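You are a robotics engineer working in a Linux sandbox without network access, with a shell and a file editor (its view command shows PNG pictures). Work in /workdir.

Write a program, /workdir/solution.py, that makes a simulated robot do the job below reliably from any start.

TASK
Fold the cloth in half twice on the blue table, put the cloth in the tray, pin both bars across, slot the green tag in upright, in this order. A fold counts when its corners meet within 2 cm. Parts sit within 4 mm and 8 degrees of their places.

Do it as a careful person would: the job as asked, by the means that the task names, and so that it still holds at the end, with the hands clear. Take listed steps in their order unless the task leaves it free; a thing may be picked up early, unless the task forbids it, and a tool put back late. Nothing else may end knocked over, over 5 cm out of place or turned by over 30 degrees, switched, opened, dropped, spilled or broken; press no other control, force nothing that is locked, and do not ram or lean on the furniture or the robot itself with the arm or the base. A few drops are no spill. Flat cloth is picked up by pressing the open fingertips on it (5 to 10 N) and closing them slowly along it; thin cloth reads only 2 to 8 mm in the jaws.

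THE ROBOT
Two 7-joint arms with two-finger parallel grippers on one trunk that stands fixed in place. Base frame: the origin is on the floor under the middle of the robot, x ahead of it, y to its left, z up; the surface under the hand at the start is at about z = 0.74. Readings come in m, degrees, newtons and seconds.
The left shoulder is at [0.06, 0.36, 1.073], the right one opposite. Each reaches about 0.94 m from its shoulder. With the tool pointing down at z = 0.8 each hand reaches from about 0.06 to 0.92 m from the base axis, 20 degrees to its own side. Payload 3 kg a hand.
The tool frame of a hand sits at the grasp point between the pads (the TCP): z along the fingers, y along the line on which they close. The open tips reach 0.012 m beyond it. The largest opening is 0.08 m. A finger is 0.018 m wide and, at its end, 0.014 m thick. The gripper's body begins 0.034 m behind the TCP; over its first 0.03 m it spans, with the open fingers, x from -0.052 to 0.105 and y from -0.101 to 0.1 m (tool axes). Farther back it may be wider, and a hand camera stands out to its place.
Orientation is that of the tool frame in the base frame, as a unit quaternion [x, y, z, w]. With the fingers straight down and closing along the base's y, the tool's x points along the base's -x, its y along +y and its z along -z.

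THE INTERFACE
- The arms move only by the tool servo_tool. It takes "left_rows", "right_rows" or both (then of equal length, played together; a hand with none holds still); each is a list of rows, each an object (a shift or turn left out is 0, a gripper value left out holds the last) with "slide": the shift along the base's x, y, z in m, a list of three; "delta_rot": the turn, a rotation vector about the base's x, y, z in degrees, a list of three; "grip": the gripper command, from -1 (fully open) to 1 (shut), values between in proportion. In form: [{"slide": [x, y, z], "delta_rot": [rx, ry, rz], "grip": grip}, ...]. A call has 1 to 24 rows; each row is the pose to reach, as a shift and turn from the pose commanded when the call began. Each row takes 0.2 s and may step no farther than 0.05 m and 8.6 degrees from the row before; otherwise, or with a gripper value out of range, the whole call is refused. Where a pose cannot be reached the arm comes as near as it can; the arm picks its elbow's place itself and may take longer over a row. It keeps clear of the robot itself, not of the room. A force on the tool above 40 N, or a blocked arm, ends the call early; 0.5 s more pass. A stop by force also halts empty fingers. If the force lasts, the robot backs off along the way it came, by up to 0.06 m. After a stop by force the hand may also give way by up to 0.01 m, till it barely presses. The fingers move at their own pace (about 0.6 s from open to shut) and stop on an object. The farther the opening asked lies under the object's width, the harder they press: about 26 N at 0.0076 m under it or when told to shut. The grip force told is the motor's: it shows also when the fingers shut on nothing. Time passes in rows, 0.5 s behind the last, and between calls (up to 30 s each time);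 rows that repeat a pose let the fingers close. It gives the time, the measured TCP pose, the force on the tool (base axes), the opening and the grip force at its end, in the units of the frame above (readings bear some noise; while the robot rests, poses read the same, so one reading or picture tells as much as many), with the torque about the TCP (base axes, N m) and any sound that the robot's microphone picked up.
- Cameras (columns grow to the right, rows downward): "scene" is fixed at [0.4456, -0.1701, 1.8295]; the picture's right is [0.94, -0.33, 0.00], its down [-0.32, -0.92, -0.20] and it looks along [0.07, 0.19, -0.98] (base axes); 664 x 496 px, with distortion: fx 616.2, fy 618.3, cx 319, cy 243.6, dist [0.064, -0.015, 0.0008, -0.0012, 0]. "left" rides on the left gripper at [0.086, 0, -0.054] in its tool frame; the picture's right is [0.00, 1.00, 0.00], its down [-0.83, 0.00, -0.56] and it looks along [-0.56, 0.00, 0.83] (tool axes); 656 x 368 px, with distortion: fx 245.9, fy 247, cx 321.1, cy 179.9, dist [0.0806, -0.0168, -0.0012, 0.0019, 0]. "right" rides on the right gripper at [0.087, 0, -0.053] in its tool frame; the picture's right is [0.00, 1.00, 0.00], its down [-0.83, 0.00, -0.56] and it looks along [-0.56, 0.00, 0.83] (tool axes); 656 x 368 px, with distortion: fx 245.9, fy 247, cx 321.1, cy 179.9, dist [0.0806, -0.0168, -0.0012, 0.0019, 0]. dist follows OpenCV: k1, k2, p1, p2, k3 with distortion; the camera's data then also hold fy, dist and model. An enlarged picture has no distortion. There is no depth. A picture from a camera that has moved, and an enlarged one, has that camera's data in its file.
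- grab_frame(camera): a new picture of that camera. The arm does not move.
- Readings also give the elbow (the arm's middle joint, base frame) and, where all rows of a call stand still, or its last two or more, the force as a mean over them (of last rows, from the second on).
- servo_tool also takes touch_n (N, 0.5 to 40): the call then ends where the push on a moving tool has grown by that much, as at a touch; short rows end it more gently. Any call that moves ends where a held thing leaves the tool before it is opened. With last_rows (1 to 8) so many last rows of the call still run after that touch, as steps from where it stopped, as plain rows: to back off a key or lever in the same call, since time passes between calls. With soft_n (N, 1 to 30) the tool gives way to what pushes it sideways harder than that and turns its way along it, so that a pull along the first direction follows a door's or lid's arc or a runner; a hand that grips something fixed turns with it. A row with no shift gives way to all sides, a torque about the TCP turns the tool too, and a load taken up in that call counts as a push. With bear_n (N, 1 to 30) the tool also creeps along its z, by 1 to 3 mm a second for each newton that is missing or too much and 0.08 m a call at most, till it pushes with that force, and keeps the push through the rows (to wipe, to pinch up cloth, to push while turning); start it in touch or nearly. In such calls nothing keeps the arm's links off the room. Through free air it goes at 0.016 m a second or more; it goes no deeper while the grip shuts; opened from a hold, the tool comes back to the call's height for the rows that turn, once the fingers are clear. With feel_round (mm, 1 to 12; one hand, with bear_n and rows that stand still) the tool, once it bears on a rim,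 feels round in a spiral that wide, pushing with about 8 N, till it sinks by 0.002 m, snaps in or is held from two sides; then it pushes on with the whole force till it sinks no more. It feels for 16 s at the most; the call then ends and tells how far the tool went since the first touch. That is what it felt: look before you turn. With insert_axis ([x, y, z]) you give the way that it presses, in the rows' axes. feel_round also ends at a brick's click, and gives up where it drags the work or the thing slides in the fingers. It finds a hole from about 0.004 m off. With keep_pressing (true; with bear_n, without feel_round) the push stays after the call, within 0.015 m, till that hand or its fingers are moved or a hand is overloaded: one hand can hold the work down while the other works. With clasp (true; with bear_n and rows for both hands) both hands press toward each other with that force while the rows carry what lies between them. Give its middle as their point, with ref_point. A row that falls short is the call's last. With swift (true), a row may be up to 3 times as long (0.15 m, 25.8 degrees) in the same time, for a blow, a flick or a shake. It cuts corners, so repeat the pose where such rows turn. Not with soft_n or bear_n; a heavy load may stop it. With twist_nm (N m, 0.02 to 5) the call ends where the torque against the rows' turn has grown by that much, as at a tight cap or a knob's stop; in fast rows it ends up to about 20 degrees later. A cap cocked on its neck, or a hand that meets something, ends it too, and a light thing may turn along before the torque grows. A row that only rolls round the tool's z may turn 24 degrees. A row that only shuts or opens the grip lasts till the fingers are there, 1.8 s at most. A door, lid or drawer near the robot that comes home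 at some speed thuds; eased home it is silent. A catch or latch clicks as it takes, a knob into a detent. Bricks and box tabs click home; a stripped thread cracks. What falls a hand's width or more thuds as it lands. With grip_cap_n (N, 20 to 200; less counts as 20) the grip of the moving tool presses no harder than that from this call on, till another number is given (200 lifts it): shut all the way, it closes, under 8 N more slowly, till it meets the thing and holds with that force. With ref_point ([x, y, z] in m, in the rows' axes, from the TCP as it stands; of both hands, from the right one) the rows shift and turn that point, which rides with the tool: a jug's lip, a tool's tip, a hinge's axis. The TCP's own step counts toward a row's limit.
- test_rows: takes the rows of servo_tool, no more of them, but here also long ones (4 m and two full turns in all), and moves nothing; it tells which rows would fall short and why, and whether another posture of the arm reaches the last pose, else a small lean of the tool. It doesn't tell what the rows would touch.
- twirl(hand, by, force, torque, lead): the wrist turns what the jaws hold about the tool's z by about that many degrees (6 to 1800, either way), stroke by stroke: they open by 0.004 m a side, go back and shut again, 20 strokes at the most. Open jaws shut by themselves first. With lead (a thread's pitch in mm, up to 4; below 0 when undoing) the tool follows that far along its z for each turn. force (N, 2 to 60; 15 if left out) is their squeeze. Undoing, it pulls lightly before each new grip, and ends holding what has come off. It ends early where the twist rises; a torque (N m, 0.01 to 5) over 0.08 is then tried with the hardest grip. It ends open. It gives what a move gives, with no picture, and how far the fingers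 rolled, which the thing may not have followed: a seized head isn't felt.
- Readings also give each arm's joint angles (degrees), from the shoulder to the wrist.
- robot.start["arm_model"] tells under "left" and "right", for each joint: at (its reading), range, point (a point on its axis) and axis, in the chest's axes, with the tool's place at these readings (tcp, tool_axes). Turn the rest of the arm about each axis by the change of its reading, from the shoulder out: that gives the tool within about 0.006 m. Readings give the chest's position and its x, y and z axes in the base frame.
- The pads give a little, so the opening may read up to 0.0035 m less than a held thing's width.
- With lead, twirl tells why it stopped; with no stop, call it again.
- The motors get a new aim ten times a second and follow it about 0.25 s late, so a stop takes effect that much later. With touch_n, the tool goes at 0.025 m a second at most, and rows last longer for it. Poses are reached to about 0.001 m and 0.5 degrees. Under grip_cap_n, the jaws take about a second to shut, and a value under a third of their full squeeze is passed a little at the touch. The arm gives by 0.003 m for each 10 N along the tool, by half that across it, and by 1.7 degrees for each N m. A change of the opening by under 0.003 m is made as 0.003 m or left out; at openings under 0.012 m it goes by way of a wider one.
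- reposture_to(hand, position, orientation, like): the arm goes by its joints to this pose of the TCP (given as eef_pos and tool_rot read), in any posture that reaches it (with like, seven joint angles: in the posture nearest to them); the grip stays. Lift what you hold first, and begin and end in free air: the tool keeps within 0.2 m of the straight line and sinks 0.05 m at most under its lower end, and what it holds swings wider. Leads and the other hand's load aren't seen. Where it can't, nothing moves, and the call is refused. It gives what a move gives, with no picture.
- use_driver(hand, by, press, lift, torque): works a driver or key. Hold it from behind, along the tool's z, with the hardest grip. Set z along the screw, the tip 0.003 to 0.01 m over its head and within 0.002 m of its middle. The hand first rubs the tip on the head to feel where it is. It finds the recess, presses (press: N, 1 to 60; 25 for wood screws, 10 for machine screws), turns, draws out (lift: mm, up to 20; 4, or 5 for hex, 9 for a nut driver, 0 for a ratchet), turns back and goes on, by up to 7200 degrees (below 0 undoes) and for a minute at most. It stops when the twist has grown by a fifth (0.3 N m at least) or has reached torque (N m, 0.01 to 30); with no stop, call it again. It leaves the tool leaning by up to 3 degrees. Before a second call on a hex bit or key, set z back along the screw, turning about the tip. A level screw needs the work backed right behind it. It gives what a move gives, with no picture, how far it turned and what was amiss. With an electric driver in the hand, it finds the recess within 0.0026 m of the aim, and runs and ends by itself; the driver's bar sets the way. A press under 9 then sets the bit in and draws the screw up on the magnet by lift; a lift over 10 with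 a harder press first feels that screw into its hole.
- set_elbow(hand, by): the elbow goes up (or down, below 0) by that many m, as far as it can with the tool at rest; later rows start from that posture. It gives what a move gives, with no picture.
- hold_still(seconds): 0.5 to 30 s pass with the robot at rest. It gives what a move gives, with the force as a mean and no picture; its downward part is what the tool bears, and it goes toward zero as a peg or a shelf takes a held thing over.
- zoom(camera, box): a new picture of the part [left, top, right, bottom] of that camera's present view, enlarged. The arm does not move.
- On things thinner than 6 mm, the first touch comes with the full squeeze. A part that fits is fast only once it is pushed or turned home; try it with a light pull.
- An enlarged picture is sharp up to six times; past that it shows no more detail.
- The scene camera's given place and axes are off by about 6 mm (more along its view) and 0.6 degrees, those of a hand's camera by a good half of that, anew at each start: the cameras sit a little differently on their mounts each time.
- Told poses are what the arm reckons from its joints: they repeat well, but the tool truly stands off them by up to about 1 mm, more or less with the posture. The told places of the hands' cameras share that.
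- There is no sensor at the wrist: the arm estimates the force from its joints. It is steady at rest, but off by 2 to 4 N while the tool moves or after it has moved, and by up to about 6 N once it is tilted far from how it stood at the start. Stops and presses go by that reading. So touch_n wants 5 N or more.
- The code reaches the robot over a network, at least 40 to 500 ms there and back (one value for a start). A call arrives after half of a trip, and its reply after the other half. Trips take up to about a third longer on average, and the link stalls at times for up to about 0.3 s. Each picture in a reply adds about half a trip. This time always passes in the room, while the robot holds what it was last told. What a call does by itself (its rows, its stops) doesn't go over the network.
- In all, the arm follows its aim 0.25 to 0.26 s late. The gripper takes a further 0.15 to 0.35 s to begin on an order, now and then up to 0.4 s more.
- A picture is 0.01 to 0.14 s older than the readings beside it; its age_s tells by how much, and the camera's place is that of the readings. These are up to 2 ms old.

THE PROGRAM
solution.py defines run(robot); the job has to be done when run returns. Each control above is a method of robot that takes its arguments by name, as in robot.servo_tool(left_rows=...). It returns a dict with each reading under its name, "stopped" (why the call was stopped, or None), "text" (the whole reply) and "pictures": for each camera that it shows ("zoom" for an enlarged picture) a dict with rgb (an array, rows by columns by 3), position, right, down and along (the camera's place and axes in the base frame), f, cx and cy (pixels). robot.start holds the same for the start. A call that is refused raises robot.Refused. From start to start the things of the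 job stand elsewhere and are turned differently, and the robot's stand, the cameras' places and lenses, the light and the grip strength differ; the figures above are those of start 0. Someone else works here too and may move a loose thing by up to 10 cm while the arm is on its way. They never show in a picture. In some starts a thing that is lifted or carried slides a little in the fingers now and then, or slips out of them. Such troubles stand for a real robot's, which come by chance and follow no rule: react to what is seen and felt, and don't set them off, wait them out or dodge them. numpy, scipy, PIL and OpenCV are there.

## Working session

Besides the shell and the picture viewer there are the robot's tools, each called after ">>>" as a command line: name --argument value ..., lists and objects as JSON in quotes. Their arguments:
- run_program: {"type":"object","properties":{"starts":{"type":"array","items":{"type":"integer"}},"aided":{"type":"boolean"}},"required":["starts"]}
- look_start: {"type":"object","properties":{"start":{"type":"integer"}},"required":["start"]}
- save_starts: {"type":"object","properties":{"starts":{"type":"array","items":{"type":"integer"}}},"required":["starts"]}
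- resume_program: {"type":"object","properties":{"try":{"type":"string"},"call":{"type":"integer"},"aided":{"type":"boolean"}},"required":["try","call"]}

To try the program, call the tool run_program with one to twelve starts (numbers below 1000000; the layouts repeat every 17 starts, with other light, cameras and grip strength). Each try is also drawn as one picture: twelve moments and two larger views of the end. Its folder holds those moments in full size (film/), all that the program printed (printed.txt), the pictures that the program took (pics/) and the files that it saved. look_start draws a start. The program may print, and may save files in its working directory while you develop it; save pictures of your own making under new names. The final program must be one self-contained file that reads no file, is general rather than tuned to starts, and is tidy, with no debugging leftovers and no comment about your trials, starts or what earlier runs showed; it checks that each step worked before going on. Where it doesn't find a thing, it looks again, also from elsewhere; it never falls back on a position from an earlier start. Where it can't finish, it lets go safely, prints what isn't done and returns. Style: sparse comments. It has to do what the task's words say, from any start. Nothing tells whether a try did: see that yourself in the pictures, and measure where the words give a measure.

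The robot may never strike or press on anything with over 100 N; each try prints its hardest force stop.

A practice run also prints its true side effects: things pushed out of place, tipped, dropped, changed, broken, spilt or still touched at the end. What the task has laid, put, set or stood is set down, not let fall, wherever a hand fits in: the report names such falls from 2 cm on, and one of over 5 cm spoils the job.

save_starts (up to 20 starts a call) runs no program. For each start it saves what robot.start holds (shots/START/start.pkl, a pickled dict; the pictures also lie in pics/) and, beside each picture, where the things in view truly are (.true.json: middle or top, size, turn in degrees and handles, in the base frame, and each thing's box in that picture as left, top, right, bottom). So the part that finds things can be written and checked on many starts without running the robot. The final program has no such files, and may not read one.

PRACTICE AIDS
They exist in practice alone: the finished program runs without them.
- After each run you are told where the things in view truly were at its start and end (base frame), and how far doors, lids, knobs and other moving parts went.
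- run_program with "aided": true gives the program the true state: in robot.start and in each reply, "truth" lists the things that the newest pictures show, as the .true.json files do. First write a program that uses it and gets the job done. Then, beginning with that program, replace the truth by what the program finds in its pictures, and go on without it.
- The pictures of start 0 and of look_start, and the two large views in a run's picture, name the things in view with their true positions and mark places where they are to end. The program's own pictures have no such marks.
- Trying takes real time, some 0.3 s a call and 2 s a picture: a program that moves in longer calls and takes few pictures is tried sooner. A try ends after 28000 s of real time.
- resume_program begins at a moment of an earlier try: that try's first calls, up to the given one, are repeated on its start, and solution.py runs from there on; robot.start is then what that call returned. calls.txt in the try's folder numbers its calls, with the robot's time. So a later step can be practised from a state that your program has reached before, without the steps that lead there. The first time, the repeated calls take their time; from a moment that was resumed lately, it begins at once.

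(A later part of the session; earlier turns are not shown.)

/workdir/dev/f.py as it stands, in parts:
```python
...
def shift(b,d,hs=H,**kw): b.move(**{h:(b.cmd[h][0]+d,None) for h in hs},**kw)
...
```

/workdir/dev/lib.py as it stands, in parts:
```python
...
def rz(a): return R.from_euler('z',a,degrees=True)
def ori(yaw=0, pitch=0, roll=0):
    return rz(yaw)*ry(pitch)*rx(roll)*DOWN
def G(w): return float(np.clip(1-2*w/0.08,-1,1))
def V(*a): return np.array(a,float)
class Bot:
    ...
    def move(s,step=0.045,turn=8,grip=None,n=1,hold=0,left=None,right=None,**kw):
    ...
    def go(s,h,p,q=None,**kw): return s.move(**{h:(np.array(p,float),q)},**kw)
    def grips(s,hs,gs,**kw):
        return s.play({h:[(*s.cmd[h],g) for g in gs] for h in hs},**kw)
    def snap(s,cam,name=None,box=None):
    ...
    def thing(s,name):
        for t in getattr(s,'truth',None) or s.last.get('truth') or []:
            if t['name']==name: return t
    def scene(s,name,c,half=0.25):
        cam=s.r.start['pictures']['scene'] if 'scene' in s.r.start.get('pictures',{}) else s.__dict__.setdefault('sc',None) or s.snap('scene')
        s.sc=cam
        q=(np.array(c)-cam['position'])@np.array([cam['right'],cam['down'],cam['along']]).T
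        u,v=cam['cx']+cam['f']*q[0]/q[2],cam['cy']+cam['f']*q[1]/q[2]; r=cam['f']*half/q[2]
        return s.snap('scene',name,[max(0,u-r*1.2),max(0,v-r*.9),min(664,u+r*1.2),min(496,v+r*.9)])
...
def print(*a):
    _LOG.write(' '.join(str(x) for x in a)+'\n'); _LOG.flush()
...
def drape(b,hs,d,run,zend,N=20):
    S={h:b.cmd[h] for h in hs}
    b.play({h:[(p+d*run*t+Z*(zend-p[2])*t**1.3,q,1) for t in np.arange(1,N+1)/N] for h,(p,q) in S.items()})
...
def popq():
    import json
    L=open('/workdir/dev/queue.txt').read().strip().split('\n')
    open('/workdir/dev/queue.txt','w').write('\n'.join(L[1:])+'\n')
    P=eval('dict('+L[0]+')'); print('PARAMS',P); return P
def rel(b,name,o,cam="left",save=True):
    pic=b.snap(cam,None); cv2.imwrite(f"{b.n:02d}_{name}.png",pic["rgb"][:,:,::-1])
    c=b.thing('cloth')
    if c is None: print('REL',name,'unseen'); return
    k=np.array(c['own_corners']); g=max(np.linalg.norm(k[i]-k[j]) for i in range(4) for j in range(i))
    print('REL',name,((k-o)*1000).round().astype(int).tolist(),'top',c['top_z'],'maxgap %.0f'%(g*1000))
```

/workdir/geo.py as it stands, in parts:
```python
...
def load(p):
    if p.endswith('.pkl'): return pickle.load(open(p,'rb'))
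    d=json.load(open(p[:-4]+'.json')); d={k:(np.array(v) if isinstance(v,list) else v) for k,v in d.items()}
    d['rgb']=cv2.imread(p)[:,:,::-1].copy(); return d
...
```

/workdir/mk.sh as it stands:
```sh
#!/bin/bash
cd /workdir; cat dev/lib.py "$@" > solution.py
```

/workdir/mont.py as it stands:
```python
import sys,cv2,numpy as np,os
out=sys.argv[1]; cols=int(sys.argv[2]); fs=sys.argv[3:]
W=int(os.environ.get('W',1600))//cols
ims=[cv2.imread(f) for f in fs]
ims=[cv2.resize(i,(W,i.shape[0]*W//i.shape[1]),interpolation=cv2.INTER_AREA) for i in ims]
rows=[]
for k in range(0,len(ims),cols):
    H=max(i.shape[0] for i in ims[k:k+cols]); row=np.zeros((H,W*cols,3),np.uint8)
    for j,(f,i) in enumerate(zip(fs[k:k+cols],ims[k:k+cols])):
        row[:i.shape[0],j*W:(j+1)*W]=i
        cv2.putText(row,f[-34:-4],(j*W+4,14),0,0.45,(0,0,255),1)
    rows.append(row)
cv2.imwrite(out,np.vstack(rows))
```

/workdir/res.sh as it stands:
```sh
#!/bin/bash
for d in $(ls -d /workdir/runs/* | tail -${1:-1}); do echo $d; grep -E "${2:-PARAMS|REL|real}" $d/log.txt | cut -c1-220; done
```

View /workdir/view/a.png

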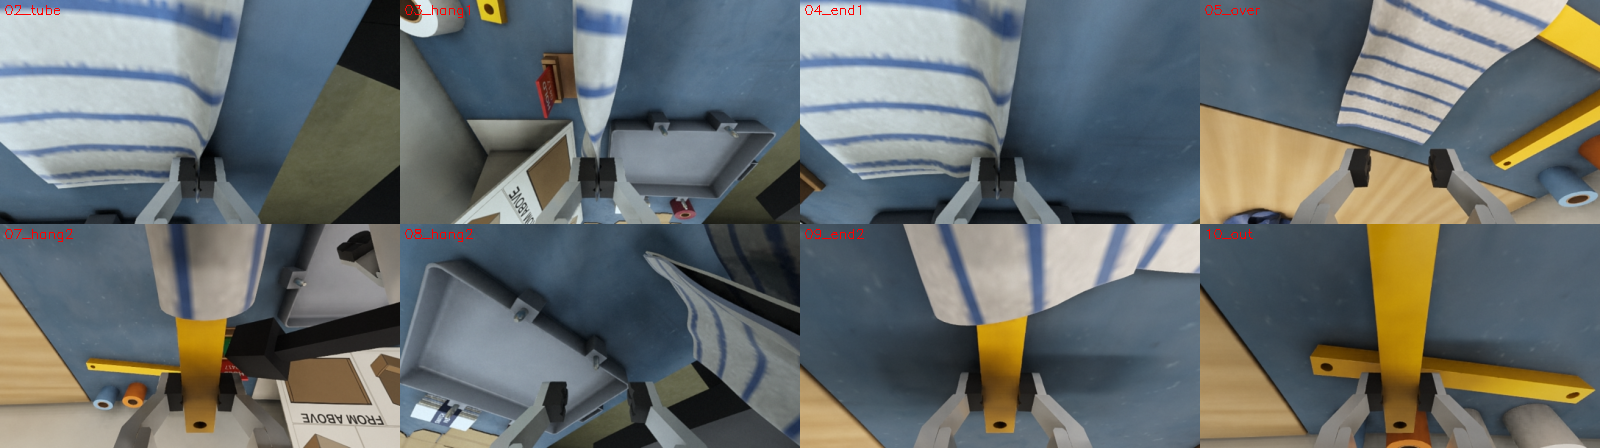

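```bash
cd /workdir && python3 -c "
import json,numpy as np,cv2
np.set_printoptions(precision=3,suppress=True,linewidth=200)
im=np.full((700,900,3),255,np.uint8)
P=lambda p:(int(250-(p[1]-0.0)*1400+0),int(700-(p[0]-0.44+0.1)*1150))
for s in range(17):
    T=[]
    for cam in ('scene','left','right'): T+=json.load(open(f'shots/{s}/pics/000_{cam}.true.json'))['things']
    tr=[t['top'] for t in T if t['name']=='tray' and 'top' in t][0]; o=np.array(tr[:2])-[0.545,0.215]
    B={tuple(t['centre']):t for t in T if t['name']=='keeper bar'}
    out=[]
    for t in sorted(B.values(),key=lambda t:t['centre'][0]):
        u=np.array([np.cos(np.radians(t['yaw'])),np.sin(np.radians(t['yaw']))]);u*=np.sign(u[1]);c=np.array(t['centre'][:2])-o
        out.append(((c-u*.125).round(3).tolist(),(c+u*.125).round(3).tolist()))
    g=[(np.array(t['centre'][:2])-o,t['yaw']) for t in T if t['name']=='green tag'][:1]
    c=np.array([t for t in T if t['name']=='cloth'][0]['own_corners'])[:,:2]-o
    print(s,o,out,g,'cloth x',c[:,0].min().round(3),c[:,0].max().round(3),'y',c[:,1].min().round(3),c[:,1].max().round(3))
"
```

```text
0 [0. 0.] [([0.712, -0.304], [0.694, -0.054]), ([0.785, -0.289], [0.825, -0.043])] [(array([0.705, 0.03 ]), -90.0)] cloth x 0.395 0.656 y -0.311 0.058
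1 [0. 0.] [([0.702, -0.3], [0.702, -0.05]), ([0.825, -0.314], [0.777, -0.068])] [(array([0.705, 0.03 ]), -90.0)] cloth x 0.395 0.656 y -0.311 0.058
2 [ 0.05 -0.1 ] [([0.695, -0.273], [0.687, -0.023]), ([0.801, -0.318], [0.757, -0.072])] [(array([0.705, 0.03 ]), -90.0)] cloth x 0.395 0.656 y -0.311 0.058
3 [0.05 0.05] [([0.74, -0.271], [0.732, -0.021]), ([0.795, -0.226], [0.795, 0.024])] [(array([0.705, 0.03 ]), -90.0)] cloth x 0.359 0.641 y -0.337 0.048
4 [0.  0.1] [([0.701, -0.27], [0.709, -0.02]), ([0.756, -0.289], [0.764, -0.039])] [(array([0.705, 0.03 ]), -90.0)] cloth x 0.38 0.657 y -0.324 0.058
5 [0.  0.1] [([0.702, -0.328], [0.706, -0.078]), ([0.755, -0.321], [0.837, -0.085])] [(array([0.705, 0.03 ]), -90.0)] cloth x 0.395 0.656 y -0.311 0.058
6 [0. 0.] [([0.692, -0.286], [0.696, -0.036]), ([0.806, -0.323], [0.824, -0.073])] [(array([0.705, 0.03 ]), -90.0)] cloth x 0.37 0.633 y -0.297 0.07
7 [0.   0.05] [([0.7, -0.323], [0.692, -0.073]), ([0.823, -0.275], [0.819, -0.025])] [(array([0.705, 0.03 ]), -90.0)] cloth x 0.366 0.649 y -0.296 0.07
8 [ 0.   -0.05] [([0.718, -0.299], [0.762, -0.053]), ([0.811, -0.297], [0.803, -0.047])] [(array([0.705, 0.03 ]), -90.0)] cloth x 0.367 0.64 y -0.324 0.055
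9 [0.05 0.  ] [([0.717, -0.304], [0.703, -0.054]), ([0.826, -0.222], [0.826, 0.028])] [(array([0.705, 0.03 ]), -90.0)] cloth x 0.374 0.649 y -0.323 0.057
10 [0.05 0.05] [([0.693, -0.328], [0.685, -0.078]), ([0.795, -0.181], [0.803, 0.069])] [(array([0.705, 0.03 ]), -90.0)] cloth x 0.374 0.653 y -0.306 0.058
11 [0.05 0.05] [([0.686, -0.261], [0.708, -0.011]), ([0.833, -0.346], [0.833, -0.096])] [(array([0.705, 0.03 ]), -90.0)] cloth x 0.358 0.625 y -0.337 0.026
12 [0.   0.05] [([0.686, -0.324], [0.712, -0.076]), ([0.802, -0.193], [0.806, 0.057])] [(array([0.705, 0.03 ]), -90.0)] cloth x 0.38 0.657 y -0.323 0.039
13 [0. 0.] [([0.688, -0.323], [0.706, -0.073]), ([0.744, -0.284], [0.752, -0.034])] [(array([0.705, 0.03 ]), -90.0)] cloth x 0.375 0.637 y -0.339 0.031
14 [0. 0.] [([0.715, -0.28], [0.711, -0.03]), ([0.838, -0.226], [0.794, 0.02])] [(array([0.705, 0.03 ]), -90.0)] cloth x 0.395 0.656 y -0.311 0.058
15 [0. 0.] [([0.77, -0.307], [0.748, -0.057]), ([0.831, -0.331], [0.817, -0.081])] [(array([0.705, 0.03 ]), -90.0)] cloth x 0.38 0.641 y -0.294 0.075
16 [0.  0.1] [([0.689, -0.302], [0.703, -0.052]), ([0.806, -0.361], [0.832, -0.113])] [(array([0.705, 0.03 ]), -90.0)] cloth x 0.395 0.656 y -0.311 0.058
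```

```bash
cd /workdir && grep -n "" runs/023_start0/calls.txt | sed -n 26,42p | cut -c1-60; cat > dev/e11.py <<'EOF'
def bars(b):
    return sorted([t for t in b.truth if t['name']=='keeper bar'],key=lambda t:t['centre'][0])
def score(b,name,u,d):
    b.snap('right'); c=b.thing('cloth')
    if c is None: b.snap('left'); c=b.thing('cloth')
    k=np.array(c['own_corners']); g=max(np.linalg.norm(k[i]-k[j]) for i in range(4) for j in range(i))
    A=(k-k.mean(0))@np.array([u,-d,Z]).T*1000
    print('REL',name,A.round().astype(int).tolist(),'splay %.1f delta %.1f'%tuple(((A[0]+A[3]-A[1]-A[2])/2)[[0,2 if 'hang' in name else 1]]),'top',c['top_z'],'ctr',c['centre'],'maxgap %.0f'%(g*1000))
def run(robot):
    b=Bot(robot); t0=time.time(); P=popq(); g=P.get; ex=V(1,0,0); ey=V(0,1,0)
    m=(b.cmd['left'][0]+b.cmd['right'][0])/2; r=rz(g('dyaw',0))
    b.move(**{h:(m+r.apply(b.cmd[h][0]-m)+V(g('dx',0)-0.04,g('dy',0),-0.012),r*b.cmd[h][1]) for h in H},step=0.015,hold=2)
    drape(b,H,-ex,0.115,0.762,16)
    b.grips(H,[G(0.04)]*2); shift(b,Z*0.08,step=0.025)
    b.snap('left'); t=bars(b)[0]; rel(b,'over',V(*t['centre'][:2],0.74))
    h='right'; u=ex; p=V(*t['centre'][:2],0.7545)+u*0.085; q=ori(t['yaw'])
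    b.move(left=(V(0.5,0.42,1.0),ori(-20)),right=(p+Z*0.08,q),grip=G(0.05))
    b.go(h,p,step=0.02); b.grips([h],[1],grip_cap_n=60)
    b.go(h,p+Z*0.19,step=g('v',0.012))
    score(b,'hang',ex,-ey)
    u=-ey; d=-ex; q=ori(-90)
    b.go(h,V(0.64,-0.26,0.945),q,step=0.02,turn=5,hold=2)
    drape(b,[h],d,g('run',0.19),0.759,24)
    score(b,'table',u,d)
    b.go(h,b.cmd[h][0]+Z*0.19-d*0.15,step=0.012)
    score(b,'hang',u,d)
    b.go(h,b.cmd[h][0]+Z*0.06,step=0.02)
    b.go(h,V(0.645,0.215-0.135,1.0),step=0.02,hold=2); b.go(h,V(0.645,0.215-0.135,0.965),ori(-90,-10),step=0.015)
    drape(b,[h],d,0.18,0.7965,24)
    score(b,'tray',u,d)
    b.go(h,b.cmd[h][0]+(u+Z*0.176)*0.17,step=0.008)
    score(b,'out',u,d)
    b.go(h,V(0.5,-0.25,0.9),ori(-90)); b.scene('scene',[0.545,0.215,0.74],0.15)
    print('real',time.time()-t0)
EOF
./mk.sh dev/f.py dev/e11.py; cat > dev/queue.txt <<'EOF'
dy=-0.014
EOF
```

```text
26:26 59.3 s servo_tool
27:27 62.5 s servo_tool
28:28 64.5 s servo_tool
29:29 68.3 s servo_tool
30:30 68.6 s grab_frame
31:31 72.6 s servo_tool
32:32 75.7 s servo_tool
33:33 76.0 s grab_frame
34:34 80.8 s servo_tool
35:35 81.0 s grab_frame
36:36 82.8 s servo_tool
37:37 84.4 s servo_tool
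38:38 86.5 s servo_tool
39:39 86.7 s grab_frame
40:40 87.0 s grab_frame
41:41 89.6 s servo_tool
42:42 91.2 s servo_tool
```

```bash
cd /workdir && sed -i 's/V(0.645,0.215-0.135,1.0)/V(0.635,0.215-0.135,1.0)/; s/V(0.645,0.215-0.135,0.965),ori(-90,-10)/V(0.635,0.215-0.135,0.955),ori(-90,-9)/; s/drape(b,\[h\],d,0.18,0.7965,24)/drape(b,[h],d,0.175,0.7985,24)/; s/Z\*0.176/Z*0.158/' dev/e11.py && ./mk.sh dev/f.py dev/e11.py
```

```text
(no output)
```

>>> resume_program --try "023_start0" --call 32 --aided true

```text
start 0: the program ran to its end; ended at 135 s after 26 calls; force stops 0; side effects: ks bar is still touched; picture: runs/024_start0/film.png
truly, at the start (base frame, m): cloth middle [0.53, -0.129, 0.741], its own corners [[0.395, 0.058, 0.741], [0.396, -0.302, 0.742], [0.656, -0.311, 0.741], [0.655, 0.049, 0.741]], 100% lying open; blue table top [0.649, 0.315, 0.74], turned -90.0 degrees; tray top [0.545, 0.215, 0.744], turned -90.0 degrees; keeper bar middle [0.703, -0.179, 0.748], turned -86.0 degrees; keeper bar middle [0.805, -0.166, 0.748], turned -99.0 degrees; green tag middle [0.705, 0.03, 0.78], turned -90.0 degrees; tray middle [0.539, 0.215, 0.767], turned -90.0 degrees; leaflet middle [0.843, 0.325, 0.873], turned -90.0 degrees; swatch pad middle [0.6, 0.415, 0.752], turned -180.0 degrees; binding roll middle [0.46, 0.415, 0.756], turned 90.0 degrees; red tag middle [0.765, 0.03, 0.78], turned -90.0 degrees; brown mailer right inner wall middle [0.52, 0.514, 0.741], turned to 0.0 degrees (shut 90.0, open 0.0); brown mailer right wall top middle [0.52, 0.545, 0.741], turned to 0.0 degrees (shut 90.0, open 0.0); brown mailer right back ear middle [0.612, 0.582, 0.741], turned to 0.0 degrees (shut 90.0, open 0.0); brown mailer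 right outer wall middle [0.52, 0.578, 0.741], turned to 0.0 degrees (shut 90.0, open 0.0)
truly, at the end (base frame, m): cloth middle [0.527, 0.26, 0.755], its own corners [[0.59, 0.179, 0.745], [0.6, 0.193, 0.747], [0.609, 0.185, 0.745], [0.576, 0.18, 0.747]], 26% lying open; blue table top [0.649, 0.315, 0.74], turned -90.0 degrees; tray top [0.545, 0.215, 0.744], turned -90.0 degrees; keeper bar middle [0.5, -0.165, 0.891], turned -90.0 degrees; keeper bar middle [0.805, -0.166, 0.748], turned -99.0 degrees; green tag middle [0.705, 0.03, 0.78], turned -90.0 degrees; binding roll middle [0.46, 0.415, 0.756], turned 90.0 degrees; swatch pad middle [0.6, 0.415, 0.752], turned -180.0 degrees; brown mailer right inner wall middle [0.52, 0.514, 0.741], turned to 0.0 degrees (shut 90.0, open 0.0); brown mailer right wall top middle [0.52, 0.545, 0.741], turned to 0.0 degrees (shut 90.0, open 0.0); brown mailer right outer wall middle [0.52, 0.578, 0.741], turned to 0.0 degrees (shut 90.0, open 0.0); brown mailer right front ear middle [0.428, 0.582, 0.741], turned to -0.0 degrees (shut 90.0, open 0.0); brown mailer right back ear middle [0.612, 0.582, 0.741], turned to 0.0 degrees (shut 90.0, open 0.0); tray middle [0.539, 0.215, 0.767], turned -90.0 degrees; brown mailer middle [0.52, 0.71, 0.741], turned -90.0 degrees; leaflet middle [0.843, 0.325, 0.873], turned -90.0 degrees
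truly, parts that move: brown mailer right inner wall turns from 90 (shut) to 0 (open) degrees: 0 at the start, 0 to 0 on the way, 0 at the end; brown mailer right wall top turns from 90 (shut) to 0 (open) degrees: 0 at the start, 0 to 0 on the way, 0 at the end; brown mailer right back ear turns from 90 (shut) to 0 (open) degrees: 0 at the start, 0 to 0 on the way, 0 at the end; brown mailer right outer wall turns from 90 (shut) to 0 (open) degrees: 0 at the start, 0 to 0 on the way, 0 at the end; brown mailer right front ear turns from 90 (shut) to 0 (open) degrees: -0 at the start, -0 to -0 on the way, -0 at the end; brown mailer front wall turns from 90 (shut) to 0 (open) degrees: 0 at the start, 0 to 0 on the way, 0 at the end
```

```bash
cd /workdir && ./res.sh 1 'PARAMS|REL|real|stopped|>>|keeper'; d=$(ls -d runs/* | tail -1); python3 mont.py view/a.png 4 $(ls $d/pics/*right.png) $d/*scene.png
```

```text
/workdir/runs/024_start0
PARAMS {'dy': -0.014}
REL over [[3, 158, 1], [-26, -193, 1], [-20, -205, 2], [2, 146, 3]] top 0.77 maxgap 364
REL hang [[1, 16, 12], [-11, -16, -16], [2, -22, -23], [8, 23, 29]] splay 9.0 delta 40.0 top 0.954 ctr [0.582, -0.128, 0.868] maxgap 69
REL table [[7, 6, -1], [-14, -2, 1], [1, -4, -1], [7, 0, 1]] splay 13.0 delta 6.0 top 0.781 ctr [0.513, -0.093, 0.75] maxgap 22
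REL hang [[-2, 15, 12], [-6, -19, -15], [0, -21, -25], [8, 24, 29]] splay 6.0 delta 41.0 top 0.958 ctr [0.595, -0.086, 0.872] maxgap 72
REL tray [[5, -3, -1], [-9, 6, 1], [-1, 16, -1], [4, -18, 2]] splay 9.5 delta -21.5 top 0.801 ctr [0.527, 0.261, 0.758] maxgap 34
REL out [[5, -4, -1], [-9, 6, 1], [-1, 15, -1], [4, -18, 1]] splay 9.5 delta -21.5 top 0.798 ctr [0.527, 0.26, 0.755] maxgap 33
real 132.59076714515686
```

View /workdir/view/a.png

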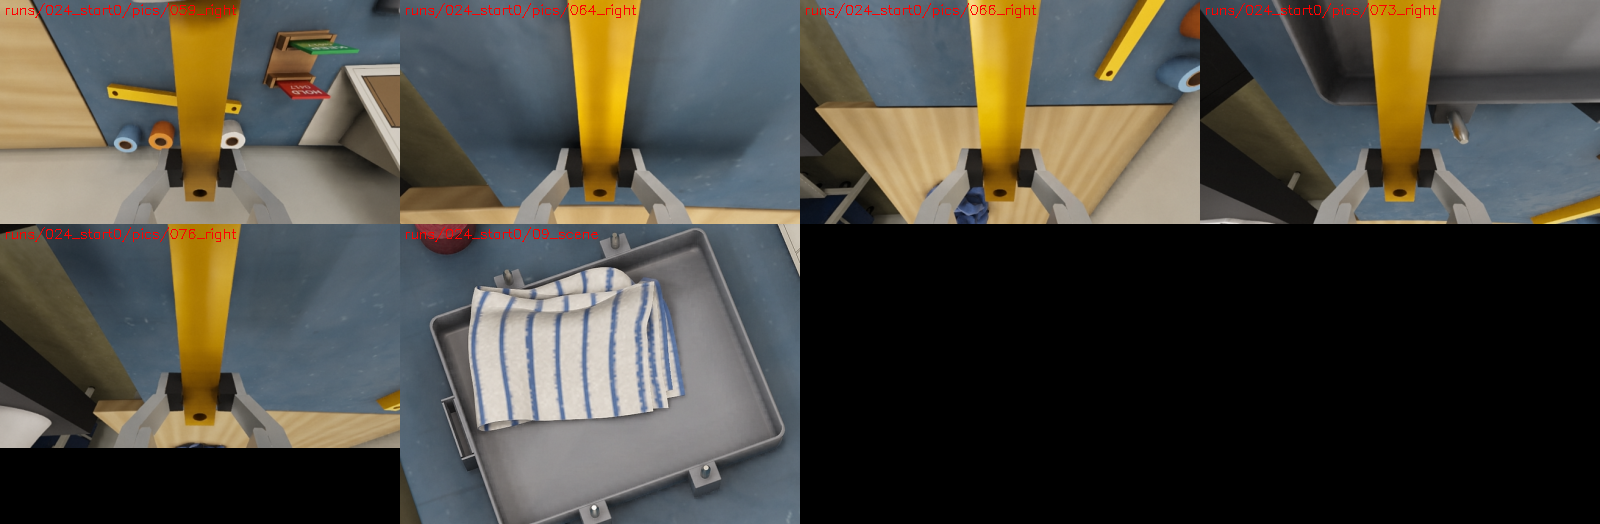

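```bash
cd /workdir && ls && cat dev/lib.py && cat dev/f.py && cat mk.sh last.sh res.sh
```

```text
dev
geo.py
last.sh
mk.sh
mont.py
pics
res.sh
runs
shots
solution.py
start0
view
import numpy as np, cv2, pickle, time
from scipy.spatial.transform import Rotation as R, Slerp
np.set_printoptions(precision=4,suppress=True,linewidth=160)
DOWN = R.from_quat([0,1,0,0])
def rx(a): return R.from_euler('x',a,degrees=True)
def ry(a): return R.from_euler('y',a,degrees=True)
def rz(a): return R.from_euler('z',a,degrees=True)
def ori(yaw=0, pitch=0, roll=0):
    return rz(yaw)*ry(pitch)*rx(roll)*DOWN
def G(w): return float(np.clip(1-2*w/0.08,-1,1))
def V(*a): return np.array(a,float)
class Bot:
    def __init__(s, robot):
        s.r=robot; s.last=robot.start; s.n=0
        s.cmd={h:(s.pos(h),s.rot(h)) for h in('left','right')}
    def pos(s,h): return np.array(s.last[h+'_eef_pos'])
    def rot(s,h): return R.from_quat(s.last[h+'_tool_rot'])
    def force(s,h): return np.array(s.last[h+'_wrist_force'])
    def width(s,h): return s.last[h+'_grip_width']
    def sync(s,h): s.cmd[h]=(s.pos(h),s.rot(h))
    def state(s,h): return f"{h[0]} p={s.pos(h)} c={s.cmd[h][0]} F={s.force(h)} w={s.width(h)} gf={s.last[h+'_grip_force']}"
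    def play(s,paths,**kw):
        n=len(next(iter(paths.values())))
        for a in range(0,n,24):
            args={}
            for h,path in paths.items():
                p0,q0=s.cmd[h]; rows=[]
                for p,q,g in path[a:a+24]:
                    row=dict(slide=[float(v) for v in p-p0],delta_rot=[float(v) for v in (q*q0.inv()).as_rotvec(degrees=True)])
                    if g is not None: row['grip']=g
                    rows.append(row)
                args[h+'_rows']=rows
            s.last=s.r.servo_tool(**args,**kw)
            for h,path in paths.items():
                s.cmd[h]=path[a:a+24][-1][:2]
                if s.last['stopped'] or 'bear_n' in kw or 'out of reach' in s.last['text']: s.sync(h)
            print(f"t={s.last['time_s']}",' | '.join(s.state(h) for h in paths),(s.last['stopped'] or '')[:90])
            extra=[l for l in s.last['text'].split('\n') if not l.startswith(('time_s','left_','right_','chest','left joints','right joints','stopped'))]
            if extra: print('   >>',extra)
            if s.last['stopped']: break
        return s.last
    def move(s,step=0.045,turn=8,grip=None,n=1,hold=0,left=None,right=None,**kw):
        tg={h:t for h,t in(('left',left),('right',right)) if t is not None}
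        for h,(p,q) in tg.items():
            p0,q0=s.cmd[h]
            if q is None: q=q0
            n=max(n,int(np.ceil(np.linalg.norm(p-p0)/step)),int(np.ceil(np.degrees((q*q0.inv()).magnitude())/turn)))
        paths={}
        for h,(p,q) in tg.items():
            p0,q0=s.cmd[h]
            if q is None: q=q0
            w=(q*q0.inv()).as_rotvec()
            paths[h]=[(p0+(np.array(p)-p0)*t,R.from_rotvec(w*t)*q0,grip) for t in list(np.arange(1,n+1)/n)+[1]*hold]
        return s.play(paths,**kw)
    def go(s,h,p,q=None,**kw): return s.move(**{h:(np.array(p,float),q)},**kw)
    def grips(s,hs,gs,**kw):
        return s.play({h:[(*s.cmd[h],g) for g in gs] for h in hs},**kw)
    def snap(s,cam,name=None,box=None):
        r=s.r.zoom(camera=cam,box=[int(b) for b in box]) if box is not None else s.r.grab_frame(camera=cam)
        pic=r['pictures']['zoom' if box is not None else cam]
        s.truth=r.get('truth'); s.n+=1
        if name:
            cv2.imwrite(f'{s.n:02d}_{name}.png',pic['rgb'][:,:,::-1]); pickle.dump(dict(pic,truth=s.truth),open(f'{s.n:02d}_{name}.pkl','wb'))
            c=s.thing('cloth')
            if c: print(name,'cloth',c['own_corners'],'top',c['top_z'],'open',c['lies_open'],'ctr',c['centre'])
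        return pic
    def thing(s,name):
        for t in getattr(s,'truth',None) or s.last.get('truth') or []:
            if t['name']==name: return t
    def scene(s,name,c,half=0.25):
        cam=s.r.start['pictures']['scene'] if 'scene' in s.r.start.get('pictures',{}) else s.__dict__.setdefault('sc',None) or s.snap('scene')
        s.sc=cam
        q=(np.array(c)-cam['position'])@np.array([cam['right'],cam['down'],cam['along']]).T
        u,v=cam['cx']+cam['f']*q[0]/q[2],cam['cy']+cam['f']*q[1]/q[2]; r=cam['f']*half/q[2]
        return s.snap('scene',name,[max(0,u-r*1.2),max(0,v-r*.9),min(664,u+r*1.2),min(496,v+r*.9)])
    def pinch(s,h,w0,force=7,rows=10):
        s.go(h,s.cmd[h][0]-V(0,0,0.03),step=0.004,touch_n=5)
        s.grips([h],[G(w0)]*3+[G(w0*(1-(i+1)/rows)) for i in range(rows)]+[1]*3,bear_n=force)
def unit(v): return v/np.linalg.norm(v)
Z=V(0,0,1)
def corners(b):
    c=np.array(b.thing('cloth')['own_corners']); c[:,2]=0.74
    m=c.mean(0); out={}
    for p in c: out[('n' if p[0]<m[0] else 'f')+('l' if p[1]>m[1] else 'r')]=p
    return out
_LOG=open('log.txt','w')
def print(*a):
    _LOG.write(' '.join(str(x) for x in a)+'\n'); _LOG.flush()
def pinch(b,T,w0=0.04,force=5,n=8):
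    b.move(**{h:(p+Z*0.08,q) for h,(p,q) in T.items()},grip=G(w0))
    b.move(**{h:(p+Z*0.026,q) for h,(p,q) in T.items()},step=0.02)
    for h in T: b.go(h,b.cmd[h][0]-V(0,0,0.018),step=0.002,touch_n=5)
    b.play({h:[(b.cmd[h][0],b.cmd[h][1],G(w0))]*3+[(b.cmd[h][0],b.cmd[h][1],G(w0*max(0,1-(i+1)/n))) for i in range(n+2)] for h in T},bear_n=force)
def drape(b,hs,d,run,zend,N=20):
    S={h:b.cmd[h] for h in hs}
    b.play({h:[(p+d*run*t+Z*(zend-p[2])*t**1.3,q,1) for t in np.arange(1,N+1)/N] for h,(p,q) in S.items()})
def gaps(b):
    c=np.array(b.thing('cloth')['own_corners'])
    print('GAPS',[f'{i}{j}:{np.linalg.norm(c[i]-c[j])*1000:.0f}' for i in range(4) for j in range(i)])
def park(b): b.move(left=(V(0.45,0.5,1.0),ori()),right=(V(0.45,-0.55,1.0),ori()))
def popq():
    import json
    L=open('/workdir/dev/queue.txt').read().strip().split('\n')
    open('/workdir/dev/queue.txt','w').write('\n'.join(L[1:])+'\n')
    P=eval('dict('+L[0]+')'); print('PARAMS',P); return P
def rel(b,name,o,cam="left",save=True):
    pic=b.snap(cam,None); cv2.imwrite(f"{b.n:02d}_{name}.png",pic["rgb"][:,:,::-1])
    c=b.thing('cloth')
    if c is None: print('REL',name,'unseen'); return
    k=np.array(c['own_corners']); g=max(np.linalg.norm(k[i]-k[j]) for i in range(4) for j in range(i))
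    print('REL',name,((k-o)*1000).round().astype(int).tolist(),'top',c['top_z'],'maxgap %.0f'%(g*1000))
def pinch2(b,T,w0,F,n=10):
    b.move(**{h:(p+Z*0.08,q) for h,(p,q) in T.items()},grip=G(w0))
    b.move(**{h:(p+Z*0.026,q) for h,(p,q) in T.items()},step=0.02)
    for h in T: b.go(h,b.cmd[h][0]-V(0,0,0.018),step=0.002,touch_n=5)
    b.play({h:[(b.cmd[h][0],b.cmd[h][1],G(w0))]*3+[(b.cmd[h][0],b.cmd[h][1],G(w0*max(0,1-(i+1)/n))) for i in range(n+2)] for h in T},bear_n=F,grip_cap_n=40)
H=('left','right')
def shift(b,d,hs=H,**kw): b.move(**{h:(b.cmd[h][0]+d,None) for h in hs},**kw)
def fold1(b,g):
    c=np.array(b.thing('cloth')['own_corners']); c[:,2]=0.74; m=c.mean(0)
    ey=unit(c[0]-c[1]+c[3]-c[2]); ex=V(ey[1],-ey[0],0); yaw=np.degrees(np.arctan2(ex[1],ex[0]))
    s=0.13-g('in1',0.03); th=g('th',0.008)
    b.move(left=(m+ex*s+ey*0.2+Z*0.2,ori(yaw)),right=(m-ex*s-ey*0.05+Z*0.2,ori(yaw)))
    b.go('left',m+ex*s+Z*0.2)
    pinch2(b,{'left':(m+ex*s-ey*s*th,ori(yaw)),'right':(m-ex*s+ey*s*th,ori(yaw))},0.04,5,8)
    rel(b,'pinch1',m)
    shift(b,Z*0.175,step=0.012); d=ey*g('d1',-1)
    shift(b,-d*0.08,step=0.015,hold=2)
    rel(b,'hang1',m)
    drape(b,H,d,0.19,0.76,22)
    rel(b,'end1',m)
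    b.grips(H,[G(0.04)]*2)
    shift(b,Z*0.1,step=0.025)
    b.go('left',b.cmd['left'][0]+ey*0.2+Z*0.05)
    b.move(left=(m+ey*0.15+Z*0.2,ori(yaw-90)),right=(m-ey*0.15+Z*0.2,ori(yaw+90)))
    rel(b,'free1',m)
def fold2(b,g):
    b.snap('left')
    c=np.array(b.thing('cloth')['own_corners']); c[:,2]=0.74
    n=c[:2].mean(0); f=c[2:].mean(0); ex=unit(f-n); ey=V(-ex[1],ex[0],0); yaw=np.degrees(np.arctan2(ex[1],ex[0]))
    m=(n+f)/2+ex*g('dx',0); t=g('tilt',10); d1=g('d1',-1); w0=g('w0',0.07)
    a,e=m+ey*d1*g('a',0.025),m+ey*d1*g('e',0.135)
    L,Rr=(a,e) if d1<0 else (e,a)
    pinch2(b,{'left':(L,ori(yaw-90,t)),'right':(Rr,ori(yaw+90,t))},w0,g('F',8))
    rel(b,'pinch2',m); rel(b,'pinch2',m,'right')
    shift(b,Z*g('lift',0.12),step=0.012); d=ex*g('d2',-1)
    shift(b,-d*0.04,step=0.015,hold=2)
    rel(b,'hang2',m); rel(b,'hang2',m,'right')
    drape(b,H,d,g('run',0.14),0.765,20)
    rel(b,'end2',m)
    b.grips(H,[G(0.04)]*2)
    shift(b,Z*0.08,step=0.025)
    b.move(left=(m+ey*(0.02+d1*0.08)+Z*0.15+d*0.04,ori(yaw-90,20)),right=(m-ey*0.3+Z*0.2,ori(yaw+90)))
    rel(b,'free2',m)
#!/bin/bash
cd /workdir; cat dev/lib.py "$@" > solution.py
#!/bin/bash
# usage: last.sh cols [glob] [run]
d=$(ls -d /workdir/runs/${3}* | tail -1); echo $d; cd $d
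python3 /workdir/mont.py /workdir/view/a.png ${1:-3} ${2:-[0-9]*.png}
#!/bin/bash
for d in $(ls -d /workdir/runs/* | tail -${1:-1}); do echo $d; grep -E "${2:-PARAMS|REL|real}" $d/log.txt | cut -c1-220; done
```

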